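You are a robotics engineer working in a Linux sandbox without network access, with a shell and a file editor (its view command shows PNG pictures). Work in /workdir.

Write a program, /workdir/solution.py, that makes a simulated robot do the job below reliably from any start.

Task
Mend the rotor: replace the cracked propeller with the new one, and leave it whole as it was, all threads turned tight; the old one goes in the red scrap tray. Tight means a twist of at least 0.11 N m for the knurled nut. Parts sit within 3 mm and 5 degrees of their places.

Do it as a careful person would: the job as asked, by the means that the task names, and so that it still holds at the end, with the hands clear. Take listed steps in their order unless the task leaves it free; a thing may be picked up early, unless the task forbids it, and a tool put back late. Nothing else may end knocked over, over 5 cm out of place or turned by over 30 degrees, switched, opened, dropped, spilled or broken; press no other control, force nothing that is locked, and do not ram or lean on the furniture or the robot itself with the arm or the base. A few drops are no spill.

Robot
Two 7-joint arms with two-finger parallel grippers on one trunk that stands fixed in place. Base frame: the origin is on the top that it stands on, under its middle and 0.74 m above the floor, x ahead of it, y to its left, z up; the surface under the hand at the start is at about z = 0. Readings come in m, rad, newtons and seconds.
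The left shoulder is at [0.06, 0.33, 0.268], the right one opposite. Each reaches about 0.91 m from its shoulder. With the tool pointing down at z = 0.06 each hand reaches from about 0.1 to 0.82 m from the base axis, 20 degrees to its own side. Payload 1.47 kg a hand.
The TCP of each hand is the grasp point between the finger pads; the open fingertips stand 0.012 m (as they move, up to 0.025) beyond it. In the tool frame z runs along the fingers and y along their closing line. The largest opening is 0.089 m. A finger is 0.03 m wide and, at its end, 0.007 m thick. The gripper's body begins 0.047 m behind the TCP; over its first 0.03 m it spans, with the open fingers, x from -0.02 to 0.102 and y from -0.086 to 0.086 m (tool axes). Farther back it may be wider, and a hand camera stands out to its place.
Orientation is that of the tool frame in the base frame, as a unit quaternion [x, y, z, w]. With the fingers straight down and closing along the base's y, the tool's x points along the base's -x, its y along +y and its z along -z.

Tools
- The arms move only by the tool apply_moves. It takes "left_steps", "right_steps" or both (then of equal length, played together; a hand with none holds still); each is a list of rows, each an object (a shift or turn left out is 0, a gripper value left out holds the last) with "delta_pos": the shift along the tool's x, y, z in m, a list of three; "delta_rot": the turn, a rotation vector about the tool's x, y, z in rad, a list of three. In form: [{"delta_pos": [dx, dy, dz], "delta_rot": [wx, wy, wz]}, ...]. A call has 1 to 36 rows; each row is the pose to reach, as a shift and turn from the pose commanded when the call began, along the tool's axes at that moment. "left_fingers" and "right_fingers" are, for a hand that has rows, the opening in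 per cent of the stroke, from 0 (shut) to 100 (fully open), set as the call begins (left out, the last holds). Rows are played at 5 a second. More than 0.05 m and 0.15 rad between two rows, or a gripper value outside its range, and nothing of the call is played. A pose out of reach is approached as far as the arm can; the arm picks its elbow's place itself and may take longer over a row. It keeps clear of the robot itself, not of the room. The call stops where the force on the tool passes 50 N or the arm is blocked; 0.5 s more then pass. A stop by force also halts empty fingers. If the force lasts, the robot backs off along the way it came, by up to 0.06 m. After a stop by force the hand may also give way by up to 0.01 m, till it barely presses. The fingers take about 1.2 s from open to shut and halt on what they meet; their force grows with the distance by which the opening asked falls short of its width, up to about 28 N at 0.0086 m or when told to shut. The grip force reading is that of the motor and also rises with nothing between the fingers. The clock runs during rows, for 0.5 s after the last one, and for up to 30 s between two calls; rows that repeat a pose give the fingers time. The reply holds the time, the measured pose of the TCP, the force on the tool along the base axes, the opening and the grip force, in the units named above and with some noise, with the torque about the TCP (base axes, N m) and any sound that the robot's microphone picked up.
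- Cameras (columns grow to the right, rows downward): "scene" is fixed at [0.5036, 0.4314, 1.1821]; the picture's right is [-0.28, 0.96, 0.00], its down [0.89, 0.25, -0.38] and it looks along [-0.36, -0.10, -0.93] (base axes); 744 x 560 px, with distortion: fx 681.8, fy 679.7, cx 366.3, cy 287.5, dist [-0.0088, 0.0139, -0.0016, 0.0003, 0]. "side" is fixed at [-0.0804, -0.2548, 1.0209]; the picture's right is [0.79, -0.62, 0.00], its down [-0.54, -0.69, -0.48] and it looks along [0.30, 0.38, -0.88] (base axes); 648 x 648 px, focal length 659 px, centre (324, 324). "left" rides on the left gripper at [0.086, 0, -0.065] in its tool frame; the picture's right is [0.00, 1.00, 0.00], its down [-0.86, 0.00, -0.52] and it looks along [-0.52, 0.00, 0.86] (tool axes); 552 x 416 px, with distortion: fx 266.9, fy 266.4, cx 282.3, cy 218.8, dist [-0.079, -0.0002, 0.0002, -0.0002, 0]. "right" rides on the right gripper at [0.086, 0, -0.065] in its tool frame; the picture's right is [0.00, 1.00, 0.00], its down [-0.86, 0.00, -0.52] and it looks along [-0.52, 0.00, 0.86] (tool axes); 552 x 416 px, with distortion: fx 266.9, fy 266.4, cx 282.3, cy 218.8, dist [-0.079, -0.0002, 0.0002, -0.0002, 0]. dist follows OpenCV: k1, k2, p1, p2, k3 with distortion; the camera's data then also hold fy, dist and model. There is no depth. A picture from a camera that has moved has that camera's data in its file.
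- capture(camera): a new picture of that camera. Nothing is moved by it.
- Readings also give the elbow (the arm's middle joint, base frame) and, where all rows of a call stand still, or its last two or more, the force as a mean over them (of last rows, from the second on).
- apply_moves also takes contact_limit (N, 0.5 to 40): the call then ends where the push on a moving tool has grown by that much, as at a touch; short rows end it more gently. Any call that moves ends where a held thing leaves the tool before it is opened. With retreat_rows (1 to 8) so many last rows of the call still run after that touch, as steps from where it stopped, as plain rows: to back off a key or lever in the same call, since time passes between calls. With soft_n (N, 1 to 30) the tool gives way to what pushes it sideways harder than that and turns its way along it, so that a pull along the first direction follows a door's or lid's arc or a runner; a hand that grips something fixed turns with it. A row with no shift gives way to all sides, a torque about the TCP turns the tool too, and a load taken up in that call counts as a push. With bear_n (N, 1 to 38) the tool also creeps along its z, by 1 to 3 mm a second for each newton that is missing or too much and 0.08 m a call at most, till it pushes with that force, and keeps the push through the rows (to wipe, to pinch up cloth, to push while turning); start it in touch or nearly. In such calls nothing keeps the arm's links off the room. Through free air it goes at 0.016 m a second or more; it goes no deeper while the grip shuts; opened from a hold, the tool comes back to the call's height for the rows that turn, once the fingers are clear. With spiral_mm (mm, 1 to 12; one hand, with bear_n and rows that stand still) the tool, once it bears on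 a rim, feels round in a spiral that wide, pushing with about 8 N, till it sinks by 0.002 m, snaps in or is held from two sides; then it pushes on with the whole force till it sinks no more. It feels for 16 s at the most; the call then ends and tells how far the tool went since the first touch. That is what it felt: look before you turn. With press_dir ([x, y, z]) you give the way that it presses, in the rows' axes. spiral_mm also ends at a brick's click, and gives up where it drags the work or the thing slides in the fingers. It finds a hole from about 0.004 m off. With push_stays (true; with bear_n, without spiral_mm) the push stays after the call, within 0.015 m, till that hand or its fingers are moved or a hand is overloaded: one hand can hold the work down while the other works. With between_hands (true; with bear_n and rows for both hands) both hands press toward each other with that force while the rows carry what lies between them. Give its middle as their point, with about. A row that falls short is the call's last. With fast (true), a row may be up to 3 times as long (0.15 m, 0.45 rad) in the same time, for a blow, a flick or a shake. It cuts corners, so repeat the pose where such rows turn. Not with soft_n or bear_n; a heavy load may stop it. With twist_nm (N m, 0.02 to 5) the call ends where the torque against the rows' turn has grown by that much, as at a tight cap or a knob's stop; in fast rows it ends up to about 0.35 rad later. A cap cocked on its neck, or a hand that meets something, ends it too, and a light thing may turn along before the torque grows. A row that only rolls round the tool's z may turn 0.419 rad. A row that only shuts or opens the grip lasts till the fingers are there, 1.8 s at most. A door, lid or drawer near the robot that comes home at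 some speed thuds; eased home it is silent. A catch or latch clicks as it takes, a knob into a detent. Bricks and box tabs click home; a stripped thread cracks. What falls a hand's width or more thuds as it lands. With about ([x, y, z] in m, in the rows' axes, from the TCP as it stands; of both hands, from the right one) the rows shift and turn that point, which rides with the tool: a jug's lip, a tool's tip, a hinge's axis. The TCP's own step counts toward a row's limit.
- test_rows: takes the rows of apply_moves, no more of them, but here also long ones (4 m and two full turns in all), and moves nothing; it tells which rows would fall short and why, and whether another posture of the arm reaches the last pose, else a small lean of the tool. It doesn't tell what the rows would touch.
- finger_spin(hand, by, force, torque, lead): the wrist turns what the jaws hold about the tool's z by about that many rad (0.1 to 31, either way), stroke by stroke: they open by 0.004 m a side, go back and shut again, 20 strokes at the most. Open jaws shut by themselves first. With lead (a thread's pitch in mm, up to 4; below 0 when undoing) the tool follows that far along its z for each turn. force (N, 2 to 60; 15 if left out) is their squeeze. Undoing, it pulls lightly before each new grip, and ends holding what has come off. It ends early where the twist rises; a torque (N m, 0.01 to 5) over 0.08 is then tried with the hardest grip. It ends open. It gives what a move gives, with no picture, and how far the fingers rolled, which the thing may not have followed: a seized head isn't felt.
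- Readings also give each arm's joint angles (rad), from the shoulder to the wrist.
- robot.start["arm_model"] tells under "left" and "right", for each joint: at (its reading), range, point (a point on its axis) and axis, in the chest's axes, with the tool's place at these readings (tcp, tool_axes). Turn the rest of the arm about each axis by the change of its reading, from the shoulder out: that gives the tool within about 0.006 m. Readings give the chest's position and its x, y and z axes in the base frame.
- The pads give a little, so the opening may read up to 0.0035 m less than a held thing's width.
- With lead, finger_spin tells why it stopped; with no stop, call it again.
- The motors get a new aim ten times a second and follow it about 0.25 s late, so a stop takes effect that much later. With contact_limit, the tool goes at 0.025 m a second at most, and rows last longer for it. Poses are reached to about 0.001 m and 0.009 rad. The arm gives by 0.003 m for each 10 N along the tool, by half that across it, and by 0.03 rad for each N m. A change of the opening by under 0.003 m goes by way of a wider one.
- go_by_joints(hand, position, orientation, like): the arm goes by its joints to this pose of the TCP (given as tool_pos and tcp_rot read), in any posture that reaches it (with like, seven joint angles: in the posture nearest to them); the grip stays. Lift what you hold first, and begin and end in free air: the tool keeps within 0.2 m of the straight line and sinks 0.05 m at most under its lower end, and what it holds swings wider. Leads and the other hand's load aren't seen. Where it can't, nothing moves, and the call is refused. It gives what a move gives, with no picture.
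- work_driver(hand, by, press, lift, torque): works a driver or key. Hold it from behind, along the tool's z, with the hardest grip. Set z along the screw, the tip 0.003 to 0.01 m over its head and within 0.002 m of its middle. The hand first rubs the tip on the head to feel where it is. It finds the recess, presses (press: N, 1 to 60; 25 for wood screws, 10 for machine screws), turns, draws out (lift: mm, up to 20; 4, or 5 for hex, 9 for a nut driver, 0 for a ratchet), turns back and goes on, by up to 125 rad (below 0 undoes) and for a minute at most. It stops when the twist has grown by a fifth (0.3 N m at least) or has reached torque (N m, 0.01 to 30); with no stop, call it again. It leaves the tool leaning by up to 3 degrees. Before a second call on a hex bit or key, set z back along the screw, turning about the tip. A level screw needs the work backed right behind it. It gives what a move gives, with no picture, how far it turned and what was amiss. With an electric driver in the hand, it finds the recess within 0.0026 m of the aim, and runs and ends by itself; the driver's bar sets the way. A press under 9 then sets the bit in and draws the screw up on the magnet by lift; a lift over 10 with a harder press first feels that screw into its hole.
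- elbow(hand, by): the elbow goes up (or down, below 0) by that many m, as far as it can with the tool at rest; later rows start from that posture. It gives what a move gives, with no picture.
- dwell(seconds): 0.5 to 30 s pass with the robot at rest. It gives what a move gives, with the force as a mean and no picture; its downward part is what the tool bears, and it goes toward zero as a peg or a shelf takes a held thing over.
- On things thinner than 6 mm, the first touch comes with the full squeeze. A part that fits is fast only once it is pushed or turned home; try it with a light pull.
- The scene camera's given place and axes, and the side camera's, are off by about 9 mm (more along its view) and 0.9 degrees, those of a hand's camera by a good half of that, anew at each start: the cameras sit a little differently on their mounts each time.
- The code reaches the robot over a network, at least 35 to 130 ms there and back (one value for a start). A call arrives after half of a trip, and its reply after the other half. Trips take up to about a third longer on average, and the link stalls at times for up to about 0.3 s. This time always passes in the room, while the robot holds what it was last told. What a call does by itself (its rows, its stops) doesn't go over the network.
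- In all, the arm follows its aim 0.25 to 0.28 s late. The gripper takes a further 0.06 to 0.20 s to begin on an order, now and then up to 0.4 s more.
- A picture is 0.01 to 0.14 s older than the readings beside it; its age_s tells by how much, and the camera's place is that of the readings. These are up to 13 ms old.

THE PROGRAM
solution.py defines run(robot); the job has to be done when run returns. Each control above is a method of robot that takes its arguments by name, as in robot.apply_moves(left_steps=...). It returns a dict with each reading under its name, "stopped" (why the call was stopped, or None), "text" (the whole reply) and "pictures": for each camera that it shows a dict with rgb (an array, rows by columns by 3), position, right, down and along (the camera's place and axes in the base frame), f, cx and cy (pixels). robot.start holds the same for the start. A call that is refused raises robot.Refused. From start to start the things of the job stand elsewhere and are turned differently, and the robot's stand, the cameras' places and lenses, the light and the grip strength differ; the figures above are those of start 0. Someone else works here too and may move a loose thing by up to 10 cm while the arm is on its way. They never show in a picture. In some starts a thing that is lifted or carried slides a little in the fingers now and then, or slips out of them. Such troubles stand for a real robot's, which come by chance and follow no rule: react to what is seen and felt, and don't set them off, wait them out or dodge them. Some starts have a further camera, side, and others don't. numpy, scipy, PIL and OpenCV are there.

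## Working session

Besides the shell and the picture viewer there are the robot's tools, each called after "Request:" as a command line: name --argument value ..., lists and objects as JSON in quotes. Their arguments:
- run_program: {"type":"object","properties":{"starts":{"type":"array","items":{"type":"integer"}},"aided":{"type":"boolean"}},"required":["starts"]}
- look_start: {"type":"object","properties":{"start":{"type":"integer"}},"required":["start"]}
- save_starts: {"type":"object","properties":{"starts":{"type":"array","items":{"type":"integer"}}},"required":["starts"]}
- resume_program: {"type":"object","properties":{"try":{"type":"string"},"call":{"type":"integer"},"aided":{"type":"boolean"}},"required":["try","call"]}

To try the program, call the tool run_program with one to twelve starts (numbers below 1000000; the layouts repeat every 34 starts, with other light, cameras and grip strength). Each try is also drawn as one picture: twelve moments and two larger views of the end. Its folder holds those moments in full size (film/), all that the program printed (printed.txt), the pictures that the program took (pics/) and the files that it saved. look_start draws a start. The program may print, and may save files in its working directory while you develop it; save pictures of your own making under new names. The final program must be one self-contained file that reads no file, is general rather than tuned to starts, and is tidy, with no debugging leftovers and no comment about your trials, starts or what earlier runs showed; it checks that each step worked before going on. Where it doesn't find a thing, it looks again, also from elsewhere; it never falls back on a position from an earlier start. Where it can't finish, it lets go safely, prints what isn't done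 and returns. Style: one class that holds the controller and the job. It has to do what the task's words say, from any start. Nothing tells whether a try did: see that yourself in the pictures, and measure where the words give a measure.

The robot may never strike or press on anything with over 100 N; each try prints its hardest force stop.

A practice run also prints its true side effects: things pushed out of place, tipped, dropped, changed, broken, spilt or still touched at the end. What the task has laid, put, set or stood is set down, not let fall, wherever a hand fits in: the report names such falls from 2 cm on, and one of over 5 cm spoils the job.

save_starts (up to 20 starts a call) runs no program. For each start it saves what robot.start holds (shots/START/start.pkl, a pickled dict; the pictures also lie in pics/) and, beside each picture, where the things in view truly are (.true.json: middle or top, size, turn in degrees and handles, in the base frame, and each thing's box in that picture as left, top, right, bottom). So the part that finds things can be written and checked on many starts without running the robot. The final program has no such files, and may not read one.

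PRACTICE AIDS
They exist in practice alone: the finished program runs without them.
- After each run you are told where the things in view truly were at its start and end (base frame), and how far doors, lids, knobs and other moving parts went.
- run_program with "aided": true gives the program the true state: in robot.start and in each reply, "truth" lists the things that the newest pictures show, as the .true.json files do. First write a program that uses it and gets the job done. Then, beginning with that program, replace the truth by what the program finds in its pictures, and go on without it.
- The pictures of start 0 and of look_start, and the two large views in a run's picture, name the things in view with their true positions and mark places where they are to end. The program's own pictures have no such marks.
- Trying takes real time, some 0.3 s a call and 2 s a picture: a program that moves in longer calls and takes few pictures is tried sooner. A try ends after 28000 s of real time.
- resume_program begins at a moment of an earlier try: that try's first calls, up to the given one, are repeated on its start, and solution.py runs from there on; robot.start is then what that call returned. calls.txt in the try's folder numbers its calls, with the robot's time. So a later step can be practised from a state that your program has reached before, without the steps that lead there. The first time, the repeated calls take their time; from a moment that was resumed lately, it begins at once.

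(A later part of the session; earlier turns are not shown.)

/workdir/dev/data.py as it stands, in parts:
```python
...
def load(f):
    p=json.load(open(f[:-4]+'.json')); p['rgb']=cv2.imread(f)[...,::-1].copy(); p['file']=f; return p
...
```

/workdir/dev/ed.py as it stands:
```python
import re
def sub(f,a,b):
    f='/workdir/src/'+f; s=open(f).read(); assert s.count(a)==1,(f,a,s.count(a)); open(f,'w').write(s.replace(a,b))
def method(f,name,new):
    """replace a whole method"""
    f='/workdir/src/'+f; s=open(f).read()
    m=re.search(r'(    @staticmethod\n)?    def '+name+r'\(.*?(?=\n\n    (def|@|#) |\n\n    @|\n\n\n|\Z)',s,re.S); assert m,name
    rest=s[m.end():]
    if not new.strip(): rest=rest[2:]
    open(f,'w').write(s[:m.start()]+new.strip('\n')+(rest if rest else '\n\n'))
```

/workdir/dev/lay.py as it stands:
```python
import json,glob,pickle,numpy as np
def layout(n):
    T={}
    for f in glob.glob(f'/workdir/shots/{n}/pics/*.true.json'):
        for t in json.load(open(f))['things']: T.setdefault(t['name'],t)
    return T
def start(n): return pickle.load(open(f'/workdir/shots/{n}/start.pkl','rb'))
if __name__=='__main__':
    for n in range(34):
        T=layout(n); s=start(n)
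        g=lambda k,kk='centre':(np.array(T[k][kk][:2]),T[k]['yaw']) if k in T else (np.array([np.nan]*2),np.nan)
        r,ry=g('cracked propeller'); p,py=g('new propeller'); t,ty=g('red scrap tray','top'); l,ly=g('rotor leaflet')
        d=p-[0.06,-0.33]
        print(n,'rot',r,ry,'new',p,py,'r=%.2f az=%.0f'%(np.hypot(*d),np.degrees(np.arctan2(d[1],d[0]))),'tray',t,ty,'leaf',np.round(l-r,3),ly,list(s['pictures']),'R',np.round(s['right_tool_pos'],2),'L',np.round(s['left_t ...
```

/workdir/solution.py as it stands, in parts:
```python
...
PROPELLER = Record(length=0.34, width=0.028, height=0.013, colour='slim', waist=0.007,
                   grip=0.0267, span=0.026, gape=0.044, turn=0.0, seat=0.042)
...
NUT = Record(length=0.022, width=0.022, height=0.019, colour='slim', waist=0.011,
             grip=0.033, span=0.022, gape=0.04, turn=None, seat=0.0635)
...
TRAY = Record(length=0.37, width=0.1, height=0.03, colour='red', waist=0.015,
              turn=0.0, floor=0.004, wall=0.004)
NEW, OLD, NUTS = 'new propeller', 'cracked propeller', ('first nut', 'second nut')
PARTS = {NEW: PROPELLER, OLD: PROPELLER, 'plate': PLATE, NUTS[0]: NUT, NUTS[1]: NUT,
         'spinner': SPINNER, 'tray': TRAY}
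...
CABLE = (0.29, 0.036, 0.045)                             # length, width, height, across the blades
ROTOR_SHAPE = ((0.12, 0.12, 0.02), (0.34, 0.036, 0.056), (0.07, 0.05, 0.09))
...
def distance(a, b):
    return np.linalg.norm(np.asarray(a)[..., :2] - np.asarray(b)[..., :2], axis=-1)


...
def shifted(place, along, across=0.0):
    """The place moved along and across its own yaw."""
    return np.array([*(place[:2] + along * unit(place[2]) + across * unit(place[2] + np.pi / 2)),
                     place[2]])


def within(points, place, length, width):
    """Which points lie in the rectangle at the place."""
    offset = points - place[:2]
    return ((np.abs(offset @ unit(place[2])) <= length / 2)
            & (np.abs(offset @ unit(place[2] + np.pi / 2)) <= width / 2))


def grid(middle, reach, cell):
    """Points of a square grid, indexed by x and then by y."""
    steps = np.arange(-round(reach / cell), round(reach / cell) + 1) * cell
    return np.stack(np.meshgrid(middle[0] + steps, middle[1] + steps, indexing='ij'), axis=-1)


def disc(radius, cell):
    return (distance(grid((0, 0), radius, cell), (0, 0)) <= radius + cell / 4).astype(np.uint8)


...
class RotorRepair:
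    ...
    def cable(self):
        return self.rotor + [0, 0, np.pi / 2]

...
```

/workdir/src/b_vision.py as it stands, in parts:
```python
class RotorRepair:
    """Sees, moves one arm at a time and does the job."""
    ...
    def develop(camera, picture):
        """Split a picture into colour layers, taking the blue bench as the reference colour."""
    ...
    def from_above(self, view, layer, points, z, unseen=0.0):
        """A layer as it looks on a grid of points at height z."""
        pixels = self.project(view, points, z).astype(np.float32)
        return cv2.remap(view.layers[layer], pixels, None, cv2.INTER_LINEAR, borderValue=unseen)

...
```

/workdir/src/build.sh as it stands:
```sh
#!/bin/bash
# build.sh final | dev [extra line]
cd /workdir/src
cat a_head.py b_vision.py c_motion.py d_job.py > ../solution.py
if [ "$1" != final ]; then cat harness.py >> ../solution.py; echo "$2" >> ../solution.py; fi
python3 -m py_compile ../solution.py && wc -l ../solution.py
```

```bash
cd /workdir; cat > dev/why.sh <<'E'
#!/bin/bash
# why.sh run start [nth=1] [before=12] [after=0]
f=/workdir/runs/$1_start$2/log.txt
n=$(grep -n '^!!' $f | sed -n "${3:-1}p" | cut -d: -f1)
sed -n "$((n-${4:-12})),$((n+${5:-0}))p" $f | sed 's/hand would fall short: //; s/another posture of the arm reaches the last pose/OTHER/; s/no clear posture reaches the last pose from here/NONE/' | cut -c1-${W:-200}
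E
chmod +x dev/why.sh; for s in 2 10 19; do echo == $s; dev/why.sh 036 $s 1 26 | grep -v "^#[0-9]* test_rows" ; dev/why.sh 036 $s 1 26 | grep "test_rows" | sed -n '1p;4p;$p'; done; for s in 3 4; do echo == $s; dev/why.sh 036 $s 1 12; done
```

```text
== 2
#234 t=453 R n=3  [0.2449, 0.2983, 0.17] psi 90.2 F [-0.3, 0.1, 0.3] Mz 0.0 op 0.0257 
>> park ['left', 'right']
   = free_places cracked propeller ['left', 'right'] -> [[0.16   0.06   4.9793],[0.2    0.02   4.9793]]
#236 t=457 R n=11  [0.1619, 0.0572, 0.1685] psi 105.3 F [0.1, 0.2, 0.5] Mz -0.02 op 0.0257 
>> lower 0.0000 0.0080
#237 t=463 R n=5 {'cl': 4} [0.1621, 0.0567, 0.0345] psi 105.3 F [-0.4, 0.5, -1.3] Mz -0.01 op 0.0257 
#238 t=465 R n=14 {'cl': 3} [0.1612, 0.0594, 0.0274] psi 105.3 F [0.9, -0.3, 0.1] Mz 0.01 op 0.0257 ['row 8: touch']
#239 t=467 R n=5 {'f': 49.44} [0.1612, 0.0595, 0.0274] psi 105.3 F [0.1, -0.5, 0.4] Mz 0.01 op 0.0435 
#240 t=469 R n=4  [0.1602, 0.0592, 0.0685] psi 105.3 F [0.8, -0.4, 0.1] Mz -0.01 op 0.0435 
#241 capture right
   T cracked propeller [0.161, 0.059, 0.007] -75.0 0;
   = hole_pair right [0.16   0.06   1.8377] 0.0130 0.0200 -> [[0.1674 0.0366] [0.1558 0.0788]]
   = measure right cracked propeller [0.16   0.06   1.8377] -> [0.1616 0.0577 1.8379]
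#242 t=470 R n=3  [0.1577, 0.0608, 0.1687] psi 105.3 F [-0.6, 0.3, -0.5] Mz 0.03 op 0.0435 
>> scrap
>> use left
#244 t=472 R n=3  [0.2604, 0.0214, 0.1703] psi 105.3 F [0.1, 0.1, 0.8] Mz 0.01 op 0.0435 
#245 t=474 R n=6  [0.2592, 0.0209, 0.4006] psi 105.3 F [-0.2, 0.8, 0.2] Mz -0.03 op 0.0435 
#246 t=477 R n=14  [0.5251, -0.2121, 0.4022] psi 14.7 F [0.9, -0.4, 0.1] Mz 0.0 op 0.0435 
#247 t=481 go_byL n=0  [0.3463, 0.4658, 0.4208] psi -179.8 F [0.0, -0.2, 0.1] Mz 0.02 op 0.0887 
>> pick_up cracked propeller
#248 t=483 L n=5 {'f': 49.44} [0.3463, 0.4658, 0.4209] psi -179.9 F [-0.1, 0.5, -0.2] Mz -0.02 op 0.0439 
!! pick_up: RuntimeError the left arm cannot get to where it is needed
#249 test_rows ["left row 5, 6, 7, 8 (row 5: the arm would meet the robot's body; short by 0.066 m and 3.037 rad; OTHER)"]
#252 test_rows ["left row 5, 6, 7, 8 (row 5: the arm would meet the robot's body; short by 0.046 m and 2.723 rad; OTHER)"]
#252 test_rows ["left row 5, 6, 7, 8 (row 5: the arm would meet the robot's body; short by 0.046 m and 2.723 rad; OTHER)"]
== 10
>> lower 0.0000 0.0080
#232 t=473 R n=5 {'cl': 4} [0.1608, 0.0798, 0.0346] psi 164.7 F [-0.5, -0.4, -0.9] Mz -0.01 op 0.026 
#233 t=475 R n=14 {'cl': 3} [0.1596, 0.0802, 0.0266] psi 164.7 F [-1.5, 0.3, 0.1] Mz 0.01 op 0.026 ['row 8: touch']
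#234 t=477 R n=5 {'f': 49.44} [0.1596, 0.0802, 0.0266] psi 164.7 F [0.2, 0.7, 0.8] Mz 0.03 op 0.0438 
#235 t=479 R n=4  [0.1596, 0.08, 0.0681] psi 164.7 F [0.8, 0.2, 0.5] Mz 0.01 op 0.0438 
#236 capture right
   T cracked propeller [0.161, 0.08, 0.007] -15.0 0;
   = hole_pair right [0.16   0.08   2.8779] 0.0130 0.0200 -> [[0.183  0.075 ] [0.1409 0.0863]]
   = measure right cracked propeller [0.16   0.08   2.8779] -> [0.162  0.0806 2.8794]
#237 t=480 R n=3  [0.1604, 0.0802, 0.1702] psi 164.7 F [-0.1, 0.0, 0.6] Mz 0.04 op 0.0438 
>> scrap
>> use left
#239 t=484 R n=10  [0.38, -0.0991, 0.1699] psi 89.7 F [-0.9, 0.4, 0.2] Mz -0.01 op 0.0438 
#240 t=486 R n=6  [0.3806, -0.0999, 0.3997] psi 89.8 F [0.1, -0.1, 0.0] Mz 0.01 op 0.0438 
#241 t=489 R n=12  [0.5254, -0.2101, 0.3999] psi 14.4 F [0.2, -0.9, 0.3] Mz -0.03 op 0.0438 
#242 t=492 go_byL n=0  [0.2995, 0.4261, 0.4208] psi 180.0 F [0.4, -0.2, 0.3] Mz 0.01 op 0.0888 
>> pick_up cracked propeller
#243 t=494 L n=5 {'f': 49.44} [0.2996, 0.4258, 0.4206] psi 179.9 F [0.5, 0.5, -0.2] Mz 0.03 op 0.0436 
!! pick_up: RuntimeError the left arm cannot get to where it is needed
#244 test_rows ['left row 6, 7, 8 (row 6: joint 2, 7 at its end (1 is at the shoulder); short by 0.053 m and 2.74 rad; OTHER)']
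#247 test_rows ["left row 6, 7, 8 (row 6: the arm would meet the robot's body; short by 0.04 m and 2.827 rad; OTHER)"]
#251 test_rows ["left row 7, 8, 9, 10 (row 7: the arm would meet the robot's body; short by 0.043 m and 0.925 rad; OTHER)"]
== 19
>> lower 0.0000 0.0080
#229 t=454 R n=5 {'cl': 4} [0.1613, 0.0806, 0.0341] psi 149.9 F [-1.1, -0.3, -0.3] Mz 0.01 op 0.026 
#230 t=456 R n=14 {'cl': 3} [0.1614, 0.0806, 0.0291] psi 149.9 F [1.2, 0.6, 0.7] Mz 0.0 op 0.026 ['row 5: touch']
#231 t=458 R n=5 {'f': 49.44} [0.1614, 0.0806, 0.0291] psi 149.9 F [-0.5, 1.6, 0.5] Mz -0.02 op 0.0437 
#232 t=459 R n=3  [0.1606, 0.0807, 0.067] psi 149.9 F [-0.4, 0.5, 0.6] Mz 0.02 op 0.0437 
#233 capture right
   T cracked propeller [0.162, 0.08, 0.007] -30.0 0;
   = hole_pair right [0.16   0.08   2.6148] 0.0130 0.0200 -> [[0.18   0.069 ] [0.1425 0.0911]]
   = measure right cracked propeller [0.16   0.08   2.6148] -> [0.1612 0.0801 2.6086]
#234 t=460 R n=3  [0.1576, 0.0802, 0.1708] psi 149.9 F [-0.3, 0.3, 0.7] Mz -0.02 op 0.0437 
>> scrap
>> use left
#236 t=463 R n=9  [0.3787, -0.1007, 0.1714] psi 82.2 F [-0.5, 0.5, -0.1] Mz 0.01 op 0.0437 
#237 t=465 R n=6  [0.3807, -0.1002, 0.4036] psi 82.3 F [0.5, -0.2, -0.6] Mz 0.01 op 0.0437 
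#238 t=468 R n=11  [0.5247, -0.2105, 0.3985] psi 14.2 F [0.2, -0.1, 0.1] Mz -0.02 op 0.0437 
#239 t=472 go_byL n=0  [0.366, 0.5293, 0.4218] psi -179.8 F [-0.9, 0.4, -0.9] Mz 0.01 op 0.0889 
>> pick_up cracked propeller
#240 t=473 L n=5 {'f': 49.44} [0.3659, 0.5292, 0.4228] psi -179.9 F [0.7, 0.3, 0.4] Mz 0.01 op 0.044 
!! pick_up: RuntimeError the left arm cannot get to where it is needed
#241 test_rows ['left row 6, 7, 8 (row 6: joint 2, 7 at its end (1 is at the shoulder); short by 0.049 m and 2.496 rad; OTHER)']
#244 test_rows ["left row 6, 7, 8 (row 6: the arm would meet the robot's body; short by 0.066 m and 2.496 rad; OTHER)"]
#248 test_rows ["left row 4, 5, 6, 8, 9, 10 (row 4: the arm would meet the robot's body; short by 0.015 m and 1.1 rad; OTHER)"]
== 3
#200 t=386 R n=3  [0.1771, 0.142, 0.1671] psi -149.7 F [0.0, -0.5, 0.3] Mz -0.02 op 0.0394 
>> take_off plate
>> lift_off plate
#201 t=388 R n=5 {'f': 89.89} [0.1768, 0.1422, 0.1675] psi -149.7 F [-0.3, -0.2, -0.5] Mz -0.01 op 0.0795 
#202 test_rows ['right row 6, 7, 8 (row 6: joint 7 at its end (1 is at the shoulder); short by 0.008 m and 1.309 rad; OTHER)']
#203 test_rows ['right row 7, 8, 9 (row 7: joint 7 at its end (1 is at the shoulder); short by 0.01 m and 1.292 rad; OTHER)']
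#204 test_rows ['right row 6, 7, 8, 9 (row 6: joint 7 at its end (1 is at the shoulder); short by 0.009 m and 1.222 rad; OTHER)']
#205 test_rows ['right row 6, 7, 8, 9 (row 6: joint 7 at its end (1 is at the shoulder); short by 0.007 m and 1.03 rad; OTHER)']
#206 test_rows ['right row 6, 7, 8, 9 (row 6: joint 7 at its end (1 is at the shoulder); short by 0.007 m and 1.187 rad; OTHER)']
#207 test_rows ['right row 6, 7, 8, 9 (row 6: joint 7 at its end (1 is at the shoulder); short by 0.006 m and 1.03 rad; OTHER)']
#208 test_rows ['right row 6, 7, 8 (row 6: joint 7 at its end (1 is at the shoulder); short by 0.009 m and 1.414 rad; OTHER)']
#209 test_rows ['right row 7, 8, 9 (row 7: joint 7 at its end (1 is at the shoulder); short by 0.011 m and 1.396 rad; OTHER)']
!! lift_off: RuntimeError the right arm cannot get to where it is needed
== 4
#143 t=253 R n=3  [0.3195, 0.1197, 0.1689] psi -164.9 F [-1.1, 0.0, 0.3] Mz 0.02 op 0.0397 
>> take_off second nut
>> unscrew second nut
#144 t=255 R n=5 {'f': 34.04} [0.3197, 0.1199, 0.1686] psi -164.9 F [1.3, -0.8, 0.1] Mz 0.02 op 0.0306 
#145 test_rows ['right row 6, 7, 8 (row 6: joint 7 at its end (1 is at the shoulder); short by 0.013 m and 1.361 rad; OTHER)']
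#146 test_rows ['right row 6, 7, 8 (row 6: joint 7 at its end (1 is at the shoulder); short by 0.011 m and 1.361 rad; OTHER)']
#147 test_rows ['right row 6, 7, 8 (row 6: joint 7 at its end (1 is at the shoulder); short by 0.01 m and 1.379 rad; OTHER)']
#148 test_rows ['right row 6, 7, 8 (row 6: joint 7 at its end (1 is at the shoulder); short by 0.003 m and 1.396 rad; OTHER)']
#149 test_rows ['right row 6, 7, 8 (row 6: joint 7 at its end (1 is at the shoulder); short by 0.013 m and 1.501 rad; OTHER)']
#150 test_rows ['right row 6, 7, 8 (row 6: joint 7 at its end (1 is at the shoulder); short by 0.02 m and 1.484 rad; OTHER)']
#151 test_rows ['right row 4, 5, 6, 7, 8 (row 4: joint 7 at its end (1 is at the shoulder); short by 0.015 m and 1.501 rad; OTHER)']
#152 test_rows ['right row 6, 7, 8 (row 6: joint 7 at its end (1 is at the shoulder); short by 0.013 m and 1.536 rad; OTHER)']
!! reach_nut: RuntimeError the right arm cannot get to where it is needed
```

```bash
cd /workdir; for s in 23 29; do echo == $s; dev/why.sh 036 $s 1 7 3; done;  dev/why.sh 036 23 2 7 2; for s in 0 1 33; do echo == $s; dev/why.sh 036 $s 1 17 6; done
```

```text
== 23
#83 capture right
   = hole_pair right [ 0.1932  0.3011 -1.5678] 0.0825 0.0200 -> [[0.193  0.3219] [0.193  0.2781]]
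   = calibrate <lambda> [ 0.1932  0.3011 -1.5678] 0.0825 [-0.0220,0.0220] [0.1725 0.1725 0.1325 0.1325 0.1325] 0.4000 -> [ 0.1937  0.3002 -1.5722]
   mount [-0.4352 -4.2329 -0.5445 -3.8449 -6.6778 -4.0433]
>> take_off first nut
>> unscrew first nut
#84 t=110 R n=1  [0.1934, 0.3006, 0.1323] psi 55.5 F [-0.3, 0.2, 0.2] Mz 0.01 op 0.0537 ['right hand out of reach, approached as far as the arm can: row 1 (row 1: the arm would meet the other arm; sho
!! unscrew: RuntimeError the arm was stopped on its way
>> take_off first nut
>> unscrew first nut
#85 t=111 R n=1  [0.1934, 0.3005, 0.1323] psi 55.5 F [-0.6, -0.2, -0.2] Mz 0.01 op 0.0537 ['right hand out of reach, approached as far as the arm can: row 1 (row 1: the arm would meet the other arm; s
== 29
>> park [right]
   = free_places spinner [right] -> [[0.46   0.     0.0057],[0.5    0.     0.2675],[ 0.46   -0.04    0.0057],[0.54   0.02   5.2417],[ 0.54   -0.02    5.7653]]
#55 t=73 R n=10  [0.3171, 0.0204, 0.1698] psi 0.3 F [0.7, -0.4, -0.5] Mz 0.02 op 0.0241 
#56 t=75 R n=7  [0.4563, -0.0002, 0.1714] psi 0.3 F [-0.7, -0.5, 0.8] Mz -0.04 op 0.0241 
>> lower 0.0000 0.0080
#57 t=79 R n=4 {'cl': 4} [0.4589, -0.0004, 0.0793] psi 0.3 F [-0.9, -0.4, 3.5] Mz -0.01 op 0.0 ['row 4: touch']
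#58 t=80 R n=1  [0.4614, 0.0003, 0.0922] psi 0.3 F [-0.1, 0.5, 1.3] Mz 0.01 op 0.0 ['row 1: the held thing left the tool; c=m']
!! lower: RuntimeError the arm was stopped on its way
>> take_off spinner
>> pick_up spinner
#59 t=82 R n=2  [0.4617, 0.0014, 0.1701] psi 0.3 F [0.0, 0.7, -0.7] Mz 0.03 op 0.0 
>> take_off first nut
>> unscrew first nut
#84 t=110 R n=1  [0.1934, 0.3006, 0.1323] psi 55.5 F [-0.3, 0.2, 0.2] Mz 0.01 op 0.0537 ['right hand out of reach, approached as far as the arm can: row 1 (row 1: the arm would meet the other arm; sho
!! unscrew: RuntimeError the arm was stopped on its way
>> take_off first nut
>> unscrew first nut
#85 t=111 R n=1  [0.1934, 0.3005, 0.1323] psi 55.5 F [-0.6, -0.2, -0.2] Mz 0.01 op 0.0537 ['right hand out of reach, approached as far as the arm can: row 1 (row 1: the arm would meet the other arm; s
!! unscrew: RuntimeError the arm was stopped on its way
>> take_off first nut
>> unscrew first nut
== 0
#302 t=569 L n=6  [0.3198, 0.5597, 0.1692] psi 92.3 F [0.3, 0.2, -0.7] Mz 0.01 op 0.0436 
#303 t=570 L n=4  [0.3189, 0.5602, 0.3187] psi 92.3 F [-0.9, 0.4, -0.9] Mz 0.0 op 0.0436 
#304 t=575 L n=17  [0.1983, -0.0939, 0.3208] psi 48.5 F [-1.1, -0.1, 0.4] Mz 0.03 op 0.0436 
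#305 t=576 L n=6  [0.198, -0.0934, 0.1705] psi 48.7 F [-0.2, -0.2, 0.1] Mz 0.03 op 0.0436 
#306 capture left
   = hole_pair left [ 0.1997 -0.0938  0.85  ] 0.0130 0.0200 -> [[ 0.1869 -0.1096] [ 0.2161 -0.0771]]
   = measure left new propeller [ 0.1997 -0.0938  0.85  ] -> [ 0.2015 -0.0934  0.8378]
#307 t=582 L n=5 {'cl': 5} [0.2008, -0.0939, 0.0682] psi 48.0 F [0.2, 0.4, -0.3] Mz -0.01 op 0.0436 
#308 capture left
   = hole_pair left [ 0.2015 -0.0934  0.8378] 0.0130 0.0200 -> [[ 0.1868 -0.1093] [ 0.2167 -0.0762]]
   = measure left new propeller [ 0.2015 -0.0934  0.8378] -> [ 0.2017 -0.0927  0.8357]
#309 t=583 L n=3  [0.2008, -0.0939, 0.0682] psi 48.0 F [-0.2, 0.6, 0.0] Mz 0.03 op 0.0436 
>> grasp new propeller [ 0.2016 -0.0929  0.0267  0.8359] 0.0000
#310 t=585 L n=1 {'cl': 5} [0.201, -0.0934, 0.031] psi 48.0 F [0.5, -0.2, -0.2] Mz -0.04 op 0.0436 
#311 t=586 L n=3 {'cl': 4} [0.2009, -0.0932, 0.0264] psi 48.0 F [-0.6, -0.2, 0.5] Mz -0.02 op 0.0436 
#312 t=589 L n=5 {'f': 0.0} [0.2034, -0.0965, 0.0341] psi 48.2 F [-0.7, 1.5, 15.2] Mz 0.0 op 0.0134 
#313 t=591 L n=5 {'f': 49.44} [0.2038, -0.0967, 0.0338] psi 48.2 F [0.5, 0.0, 0.5] Mz 0.0 op 0.0439 
!! grasp: RuntimeError the fingers did not shut on the new propeller
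>> fit new propeller
>> use left
>> pick_up new propeller
#314 t=593 L n=4  [0.2011, -0.0927, 0.1704] psi 47.6 F [0.3, 0.2, -0.5] Mz -0.01 op 0.0439 
#315 t=594 L n=5 {'f': 49.44} [0.201, -0.0927, 0.1705] psi 47.6 F [0.3, 0.0, -0.2] Mz 0.0 op 0.0439 
#317 t=596 L n=3  [0.201, -0.0927, 0.1705] psi 47.6 F [0.1, -0.5, 0.3] Mz -0.03 op 0.0439 
== 1
#529 t=1053 R n=21 {'cl': 4} [0.2438, 0.3005, 0.1365] psi 0.7 F [-0.5, -0.2, -1.2] Mz 0.03 op 0.0239 ['row 17: touch']
#530 t=1063 R n=5 {'bear_n': 10, 'spiral_mm': 4} [0.2451, 0.2964, 0.1362] psi -1.8 F [-0.2, 0.1, 0.0] Mz 0.02 op 0.0239 ['went: [0.0013, -0.0047, -0.0003]', 'row 5: it sank and bears again, or is held
#531 t=1068 R n=24 {'cl': 25} [0.2455, 0.2948, 0.1708] psi -1.8 F [0.2, -0.2, 0.2] Mz -0.01 op 0.0239 
>> park [right]
   = free_places spinner [right] -> [[0.36   0.14   6.0232],[0.34   0.1    0.0018],[0.36   0.18   3.4052],[0.16   0.08   0.0018],[0.38   0.1    0.0018]]
#533 t=1071 R n=6  [0.3228, 0.1394, 0.1727] psi -14.8 F [-0.7, -0.3, -0.7] Mz 0.02 op 0.0239 
#534 t=1072 R n=1  [0.3217, 0.1401, 0.1709] psi -14.8 F [-0.6, -0.4, -0.3] Mz 0.03 op 0.0239 
#535 t=1074 R n=4  [0.3622, 0.1402, 0.1689] psi -14.8 F [-0.2, 0.8, -0.2] Mz 0.02 op 0.0239 
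>> lower 0.0000 0.0080
#536 t=1078 R n=4 {'cl': 4} [0.3605, 0.1401, 0.0741] psi -14.8 F [0.1, -0.7, -0.7] Mz 0.03 op 0.0239 
#537 t=1080 R n=14 {'cl': 3} [0.3604, 0.1405, 0.0661] psi -14.8 F [-0.1, -0.1, 0.8] Mz 0.01 op 0.0239 ['row 8: touch']
#538 t=1082 R n=5 {'f': 60.67} [0.3604, 0.1393, 0.0661] psi -14.8 F [0.1, -0.6, 0.1] Mz 0.02 op 0.0535 
#539 t=1084 R n=4  [0.3602, 0.1387, 0.1097] psi -14.8 F [0.1, -0.3, 1.3] Mz 0.0 op 0.0535 
#540 capture right
   T spinner [0.357, 0.141, 0.028] -106.0 0;
   = measure right spinner [ 0.36  0.14 -0.26] -> [ 0.3544  0.1422 -0.26  ]
#541 t=1085 R n=2  [0.3603, 0.138, 0.1682] psi -14.8 F [-0.4, -1.0, -0.5] Mz 0.0 op 0.0535 
!! fit: RuntimeError the spinner did not go home
>> fit spinner
>> use right
>> pick_up spinner
#542 t=1087 R n=5 {'f': 60.67} [0.3607, 0.1383, 0.1686] psi -14.8 F [-0.5, 0.1, 0.0] Mz 0.02 op 0.0535 
#544 t=1088 R n=3  [0.3547, 0.1422, 0.1692] psi -14.8 F [-0.2, -0.4, 0.6] Mz 0.0 op 0.0535 
#545 capture right
== 33
#354 capture right
   T clamp plate [0.195, 0.25, 0.059] -90.0 0;
>> screw_on first nut
>> use right
>> pick_up first nut
#355 t=702 R n=2  [0.1942, 0.2505, 0.17] psi -0.3 F [-0.9, 0.4, -0.7] Mz 0.01 op 0.08 
#356 t=704 R n=5 {'f': 44.94} [0.1944, 0.2506, 0.17] psi -0.3 F [0.1, 0.4, 0.1] Mz 0.0 op 0.0401 
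#358 t=707 R n=3  [0.2018, 0.1403, 0.1683] psi -15.3 F [0.2, -0.7, 0.4] Mz -0.03 op 0.0401 
#359 t=709 R n=6  [0.2191, 0.0202, 0.1685] psi -30.0 F [1.0, -0.3, 0.5] Mz 0.0 op 0.0401 
#360 capture right
   = measure right first nut [ 0.2194  0.0209 -0.5263] -> [ 0.2196  0.0208 -0.5263]
#361 t=714 R n=5 {'cl': 5} [0.2193, 0.0204, 0.0743] psi -30.0 F [-0.2, -0.2, -0.1] Mz 0.0 op 0.0401 
#362 capture right
   T knurled nut [0.286, -0.004, 0.01] -76.0 0;
   = measure right first nut [ 0.2196  0.0208 -0.5263] -> None
   = spot right first nut [ 0.2196  0.0208 -0.5263] 0.1300 -> [0.9059,[0.3589 0.1601 0.    ]]
   = measure right first nut [ 0.3589  0.1601 -0.5263] -> None
!! pick_up: RuntimeError the first nut did not show clearly
>> screw_on first nut
>> use right
>> pick_up first nut
#363 t=715 R n=3  [0.2179, 0.0205, 0.1679] psi -29.9 F [0.0, 0.2, 0.1] Mz 0.0 op 0.0401 
#364 t=717 R n=5 {'f': 44.94} [0.2183, 0.0209, 0.1681] psi -30.0 F [0.0, -0.1, 0.0] Mz 0.0 op 0.0401 
#365 test_rows ["right row 7 (row 7: the arm would meet the robot's body; short by 0.04 m and 0.0 rad; OTHER)"]
```

```bash
cd /workdir; dev/why.sh 036 0 1 0 22 | tail -16; dev/why.sh 036 29 1 0 42 | tail -38 | grep -v "R n=[0-9]*  \["; ls runs/036_start33/pics | tail -12;  ls runs/036_start0/pics | wc -l; grep -n "^31[0-9]\|^30[6-9]" runs/036_start0/calls.txt | head -3; ls runs/036_start0/pics/ | sed -n 60,80p | tr '\n' ' '
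```

```text
#318 capture left
   T new propeller [0.148, -0.162, 0.007] 42.0 0;
   = hole_pair left [ 0.2017 -0.0927  0.8357] 0.0130 0.0200 -> None
   = measure left new propeller [ 0.2017 -0.0927  0.8357] -> None
   = spot left new propeller [ 0.2017 -0.0927  0.8357] 0.1300 -> [0.7770,[ 0.1532 -0.1571  0.75  ]]
   = hole_pair left [ 0.1532 -0.1571  0.75  ] 0.0130 0.0200 -> [[ 0.1308 -0.178 ] [ 0.1645 -0.1488]]
   = measure left new propeller [ 0.1532 -0.1571  0.75  ] -> [ 0.1477 -0.1634  0.7167]
#320 t=599 L n=5  [0.1468, -0.1633, 0.1698] psi 41.3 F [-0.4, 0.1, -0.4] Mz -0.03 op 0.0439 
#321 capture left
   = hole_pair left [ 0.1477 -0.1634  0.7167] 0.0130 0.0200 -> [[ 0.1319 -0.178 ] [ 0.1647 -0.149 ]]
   = measure left new propeller [ 0.1477 -0.1634  0.7167] -> [ 0.1483 -0.1635  0.7237]
#322 t=604 L n=5 {'cl': 5} [0.1487, -0.1628, 0.0678] psi 41.3 F [0.1, -0.3, -0.5] Mz 0.02 op 0.0439 
#323 capture left
   = hole_pair left [ 0.1483 -0.1635  0.7237] 0.0130 0.0200 -> [[ 0.132  -0.1772] [ 0.1652 -0.1481]]
   = measure left new propeller [ 0.1483 -0.1635  0.7237] -> [ 0.1486 -0.1626  0.7191]
#324 t=606 L n=3  [0.1487, -0.1629, 0.0678] psi 41.3 F [0.1, 0.0, 1.0] Mz -0.01 op 0.0439 
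#63 capture right
   T clamp plate [0.245, 0.3, 0.059] -90.0 0; knurled nut [0.245, 0.322, 0.073] -90.0 0; knurled nut [0.245, 0.278, 0.073] -90.0 0; spinner [0.457, -0.001, 0.028] -98.0 0; notepad [0.64, -0.27, 0.004]
   = measure right spinner [ 0.4589 -0.0004  0.0057] -> [ 0.4574 -0.0004  0.0057]
#64 t=89 R n=4 {'cl': 5} [0.4566, 0.0003, 0.1106] psi 0.3 F [0.4, 0.2, -0.8] Mz -0.01 op 0.0541 
#65 capture right
   = measure right spinner [ 0.4574 -0.0004  0.0057] -> [ 0.4557 -0.0003  0.0057]
>> grasp spinner [ 0.4557 -0.0003  0.066   0.0058] 0.0000
#67 t=92 R n=2 {'cl': 5} [0.457, 0.0003, 0.069] psi 0.3 F [0.4, -0.7, 1.0] Mz 0.01 op 0.0541 
#68 t=93 R n=3 {'cl': 4} [0.4557, -0.0, 0.0648] psi 0.3 F [-0.4, -0.1, 0.1] Mz -0.01 op 0.0541 
#69 t=96 R n=5 {'f': 0.0} [0.4558, -0.0, 0.0648] psi 0.3 F [-0.6, -0.2, -0.7] Mz 0.01 op 0.0237 
>> park [right]
   = free_places spinner [right] -> [[0.58   0.02   5.2417],[ 0.58   -0.02    1.0529],[ 0.4    -0.16    0.7911],[ 0.44   -0.1     0.2675],[ 0.42   -0.2     2.6237]]
>> lower 0.0000 0.0080
#74 t=106 R n=4 {'cl': 4} [0.5798, 0.02, 0.0702] psi -59.6 F [0.1, 0.6, -0.3] Mz -0.02 op 0.0237 
#75 t=108 R n=14 {'cl': 3} [0.5804, 0.0193, 0.0649] psi -59.6 F [0.1, 0.2, 0.9] Mz -0.02 op 0.0237 ['row 8: touch']
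#76 t=110 R n=5 {'f': 60.67} [0.5804, 0.0193, 0.0648] psi -59.6 F [-0.1, 0.9, 0.2] Mz 0.0 op 0.0536 
#78 capture right
   T spinner [0.581, 0.018, 0.028] -158.0 0;
   = measure right spinner [ 0.58    0.02   -1.0415] -> [ 0.5813  0.02   -1.0415]
>> gauge_studs
#80 t=115 R n=5 {'f': 60.67} [0.5801, 0.0209, 0.1692] psi -59.6 F [-0.4, -0.1, -0.1] Mz -0.01 op 0.0536 
#86 capture right
   = hole_pair right [ 0.2451  0.3014 -1.5651] 0.0825 0.0200 -> [[0.2457 0.3243] [0.2455 0.2782]]
#89 capture right
   = hole_pair right [ 0.2451  0.3014 -1.5651] 0.0825 0.0200 -> [[0.2447 0.3225] [0.2446 0.2766]]
#92 capture right
409_right.json
409_right.png
411_right.json
411_right.png
423_right.json
423_right.png
428_right.json
428_right.png
434_right.json
434_right.png
437_right.json
437_right.png
122
306:306 576.5 s capture
307:307 581.7 s apply_moves
308:308 581.8 s capture
304_left.png 307_left.json 307_left.png 310_left.json 310_left.png 313_left.json 313_left.png 316_left.json 316_left.png 319_left.json 319_left.png 332_left.json 332_left.png 336_left.json 336_left.png 343_left.json 343_left.png 351_left.json 351_left.png 353_left.json 353_left.png 
```

```bash
cd /workdir; cat dev/data.py; grep -n "capture" runs/036_start33/log.txt | tail -8; grep -c . runs/036_start33/calls.txt; sed -n '/^#362 /,$p' runs/036_start33/log.txt | grep -v "R n=" | cut -c1-170 | sed -n 5,40p
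```

```text
import json,glob,os,cv2,numpy as np
from lay import layout,start
def load(f):
    p=json.load(open(f[:-4]+'.json')); p['rgb']=cv2.imread(f)[...,::-1].copy(); p['file']=f; return p
def survey(n):
    d=glob.glob(f'/workdir/runs/03[123]_start{n}')[0]
    return [load(f) for f in sorted(glob.glob(d+'/pics/*.png'))]
436:#348 capture right
446:#354 capture right
455:#360 capture right
458:#362 capture right
476:#373 capture right
483:#378 capture right
495:#384 capture right
500:#387 capture right
388
   = measure right first nut [ 0.3589  0.1601 -0.5263] -> None
!! pick_up: RuntimeError the first nut did not show clearly
>> screw_on first nut
>> use right
>> pick_up first nut
#365 test_rows ["right hand would fall short: row 7 (row 7: the arm would meet the robot's body; short by 0.04 m and 0.0 rad; another posture of the arm reaches the last 
#366 test_rows ["right hand would fall short: row 7 (row 7: the arm would meet the robot's body; short by 0.04 m and 0.0 rad; another posture of the arm reaches the last 
#367 test_rows ["right hand would fall short: row 8 (row 8: the arm would meet the robot's body; short by 0.041 m and 0.0 rad; another posture of the arm reaches the last
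#368 test_rows ["right hand would fall short: row 8 (row 8: the arm would meet the robot's body; short by 0.043 m and 0.0 rad; another posture of the arm reaches the last
#373 capture right
   = measure right first nut [ 0.3589  0.1601 -0.5263] -> None
   = spot right first nut [ 0.3589  0.1601 -0.5263] 0.1300 -> [0.8675,[0.3003 0.2591 0.    ]]
   = measure right first nut [ 0.3003  0.2591 -0.5263] -> [ 0.2767  0.2623 -0.5263]
#378 capture right
   = measure right first nut [ 0.2767  0.2623 -0.5263] -> None
   = spot right first nut [ 0.2767  0.2623 -0.5263] 0.1300 -> [0.9508,[0.273 0.123 0.   ]]
   = measure right first nut [ 0.273   0.123  -0.5263] -> None
!! pick_up: RuntimeError the first nut did not show clearly
>> screw_on first nut
>> use right
>> pick_up first nut
#384 capture right
   = measure right first nut [ 0.273   0.123  -0.5263] -> None
   = spot right first nut [ 0.273   0.123  -0.5263] 0.1300 -> [0.8703,[0.163  0.1083 0.    ]]
   = measure right first nut [ 0.163   0.1083 -0.5263] -> [ 0.1668  0.0861 -0.5263]
#387 capture right
   = measure right first nut [ 0.1668  0.0861 -0.5263] -> None
   = spot right first nut [ 0.1668  0.0861 -0.5263] 0.1300 -> [0.8994,[0.1852 0.0971 0.    ]]
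   = measure right first nut [ 0.1852  0.0971 -0.5263] -> None
!! pick_up: RuntimeError the first nut did not show clearly
```

```bash
cd /workdir; python3 - <<'E'
from PIL import Image
import glob
fs=sorted(glob.glob('runs/036_start33/pics/*_right.png'))[-6:]
print(fs)
W=Image.new('RGB',(552*3,416*2))
for i,f in enumerate(fs): W.paste(Image.open(f).convert('RGB'),((i%3)*552,(i//3)*416))
W.save('/tmp/a.png')
E
```

```text
['runs/036_start33/pics/409_right.png', 'runs/036_start33/pics/411_right.png', 'runs/036_start33/pics/423_right.png', 'runs/036_start33/pics/428_right.png', 'runs/036_start33/pics/434_right.png', 'runs/036_start33/pics/437_right.png']
```

View /tmp/a.png

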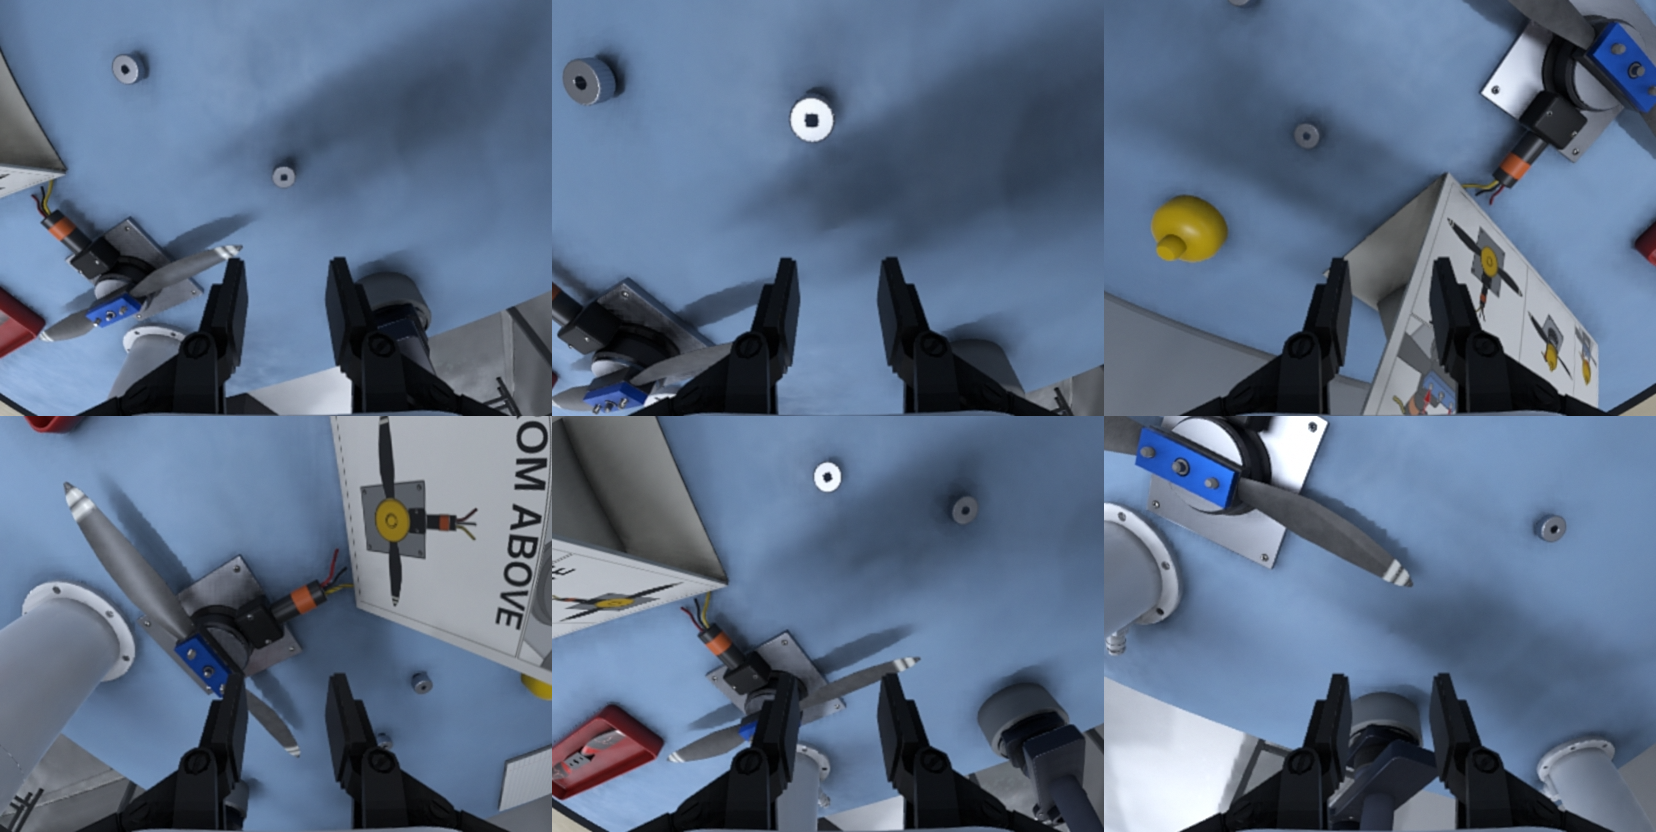

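```bash
cd /workdir; python3 - <<'E'
import sys; sys.path.insert(0,'dev')
from ed import *
method('b_vision.py','spot','''
    def spot(self, view, name, middle, reach):
        """A score of up to 1 for the likeliest place of a thing on the bench, and that place."""
        part = PARTS[name]
        cell = min(part.width / 6, 0.005)
        points = grid(middle, reach + part.length / 2 + 0.05, cell)
        solid, yellow, red, blue = (self.from_above(view, layer, points, part.waist, layer == 'solid')
                                    for layer in ('solid', 'yellow', 'red', 'blue'))
        slim = cv2.morphologyEx(solid, cv2.MORPH_TOPHAT, disc(0.025, cell)) * (1 - yellow) * (1 - blue)
        if part is NUT:
            for other in set(NUTS) & set(self.places) - {name}:
                slim *= distance(points, self.places[other]) > 0.025
            slim *= ~(within(points, self.rotor, *ROTOR_SHAPE[0][:2]) | within(points, self.cable(), *CABLE[:2]))
        layers = cv2.merge([{'slim': slim, 'yellow': yellow, 'red': red, 'blue': blue}[part.colour],
                            red if part is TRAY else solid, red])
        boxes = [(round((part.width + more) / cell) | 1, round((part.length + more) / cell) | 1)
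                 for more in (-0.3 * part.width, 0.016, 0.044)]
        areas, half = np.prod(boxes, axis=1), len(points) // 2
        best = (0.0, None)
        for yaw in [0.0] if part.turn is None else np.arange(0, np.pi, 0.017 / part.length):
            turned = cv2.warpAffine(layers, cv2.getRotationMatrix2D((half, half), -np.degrees(yaw), 1),
                                    points.shape[:2])
            body, gap, rim = (cv2.boxFilter(turned, -1, box, normalize=False) for box in boxes)
            crowding = (rim - gap)[..., 1] / (areas[2] - areas[1])
            score = body[..., 0] / areas[0] - (2.0 if part is NUT else 0.7) * crowding
            score *= distance(points, middle) < reach
            if part is PROPELLER:
                score *= (body[..., 2] > 0.05 * areas[0]) == (name == OLD)
            peak = np.unravel_index(np.argmax(score), score.shape)
            if score[peak] > best[0]:
                best = (float(score[peak]),
                        shifted(np.array([*middle[:2], yaw]), *(cell * (np.array(peak) - half))))
        return best
''')
E
src/build.sh dev; cat > dev/runlog.py <<'E'
"""captures of a run with the true places known at that time"""
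import re,glob,json,numpy as np,sys
sys.path.insert(0,'/workdir/dev'); sys.path.insert(0,'/workdir')
from data import load
def captures(d):
    fs=[f for f in sorted(glob.glob(d+'/pics/*.png'),key=lambda f:int(f.split('/')[-1].split('_')[0])) if not f.split('/')[-1].startswith('000')]
    L=open(d+'/log.txt').read().split('\n'); out=[]; step=''; mount={}; hand='right'
    for i,l in enumerate(L):
        if l.startswith('>>'): step=l
        m=re.match(r'#(\d+) capture (\w+)',l)
        if m:
            hand=m.group(2); after=[]
            for k in L[i+1:]:
                if not k.startswith('   '): break
                after.append(k)
            out.append(dict(call=int(m.group(1)),cam=hand,step=step,after=after,mount=dict(mount),line=i))
        if l.startswith('   mount'): mount[hand]=np.array(l.split('[')[1].strip(' ]').split(),float)/1000
    assert len(out)==len(fs),(len(out),len(fs))
    for o,f in zip(out,fs): o['file']=f
    return out
def job(d,k=None):
    import pickle,solution as S
    f=sorted(glob.glob(d+'/state*.pkl'))[-1 if k is None else k-1]; st=pickle.load(open(f,'rb'))
    class R: start=dict(st.pop('start'),pictures=dict.fromkeys(st.pop('cams')))
    j=S.RotorRepair(R); sh=j.cells.shape[:2]
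    st['empty']={z:np.unpackbits(e)[:sh[0]*sh[1]].reshape(sh).astype(bool) for z,e in st['empty'].items()}
    j.__dict__.update(st); j.state=st['_state']; return j
E
cat > dev/t4.py <<'E'
import os; os.chdir('/tmp')
from runlog import *
import solution as S
S._log=lambda *a:None
T=[];F=[]
for s in (0,1,5,27,33,2,29):
    d=f'/workdir/runs/036_start{s}'; j=job(d,9); true=[j.places[n][:2].copy() for n in S.NUTS]
    if s==33: true.append(np.array([0.286,-0.004]))
    for n in S.NUTS: del j.places[n]
    C=captures(d); k0=[i for i,c in enumerate(C) if 'plate' in ''.join(c['after']) and 'measure' in ''.join(c['after'])][0]
    for c in C[k0:k0+40:2]+C[:8]:
        v=j.develop(c['cam'],load(c['file']))
        for k in range(3):
            sc,p=j.spot(v,S.NUTS[0],j.rotor,0.55)
            if p is None: break
            e=min(np.linalg.norm(p[:2]-t) for t in true)
            if e<0.02:
                T.append(sc); 
                # hide this one and go on
                if k==0: j.places[S.NUTS[1]]=p; continue
                break
            else: F.append((round(sc,2),s,c['file'].split('/')[-1],p[:2].round(3).tolist())); break
        j.places.pop(S.NUTS[1],None)
print('true',np.percentile(T,[0,5,10,25,50]).round(2),len(T)); print(sorted(F)[::-1][:14])
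E
PYTHONPATH=dev python3 dev/t4.py
```

```text
1169 ../solution.pyTraceback (most recent call last):
  File "/workdir/dev/t4.py", line 2, in <module>
    from runlog import *
  File "/workdir/dev/runlog.py", line 4, in <module>
    from data import load
  File "/workdir/dev/data.py", line 1, in <module>
    import json,glob,os,cv2,numpy as np
ModuleNotFoundError: No module named 'cv2'
```

```bash
cd /workdir; python3 dev/t4.py
```

```text
true [0.1  0.6  0.73 0.82 0.86] 54
[(0.81, 27, '022_scene.png', [0.345, -0.406]), (0.81, 27, '016_scene.png', [0.345, -0.406]), (0.8, 29, '076_right.png', [0.106, 0.472]), (0.8, 27, '275_right.png', [0.392, 0.045]), (0.78, 1, '303_left.png', [0.292, 0.062]), (0.78, 0, '012_right.png', [0.159, 0.11]), (0.78, 0, '009_right.png', [0.167, 0.099]), (0.77, 33, '023_side.png', [0.19, 0.067]), (0.77, 33, '015_right.png', [0.172, 0.115]), (0.77, 27, '011_right.png', [0.169, -0.296]), (0.77, 5, '009_right.png', [0.215, 0.152]), (0.77, 2, '012_right.png', [0.22, 0.156]), (0.77, 0, '023_scene.png', [0.189, 0.099]), (0.77, 0, '017_scene.png', [0.189, 0.099])]
```

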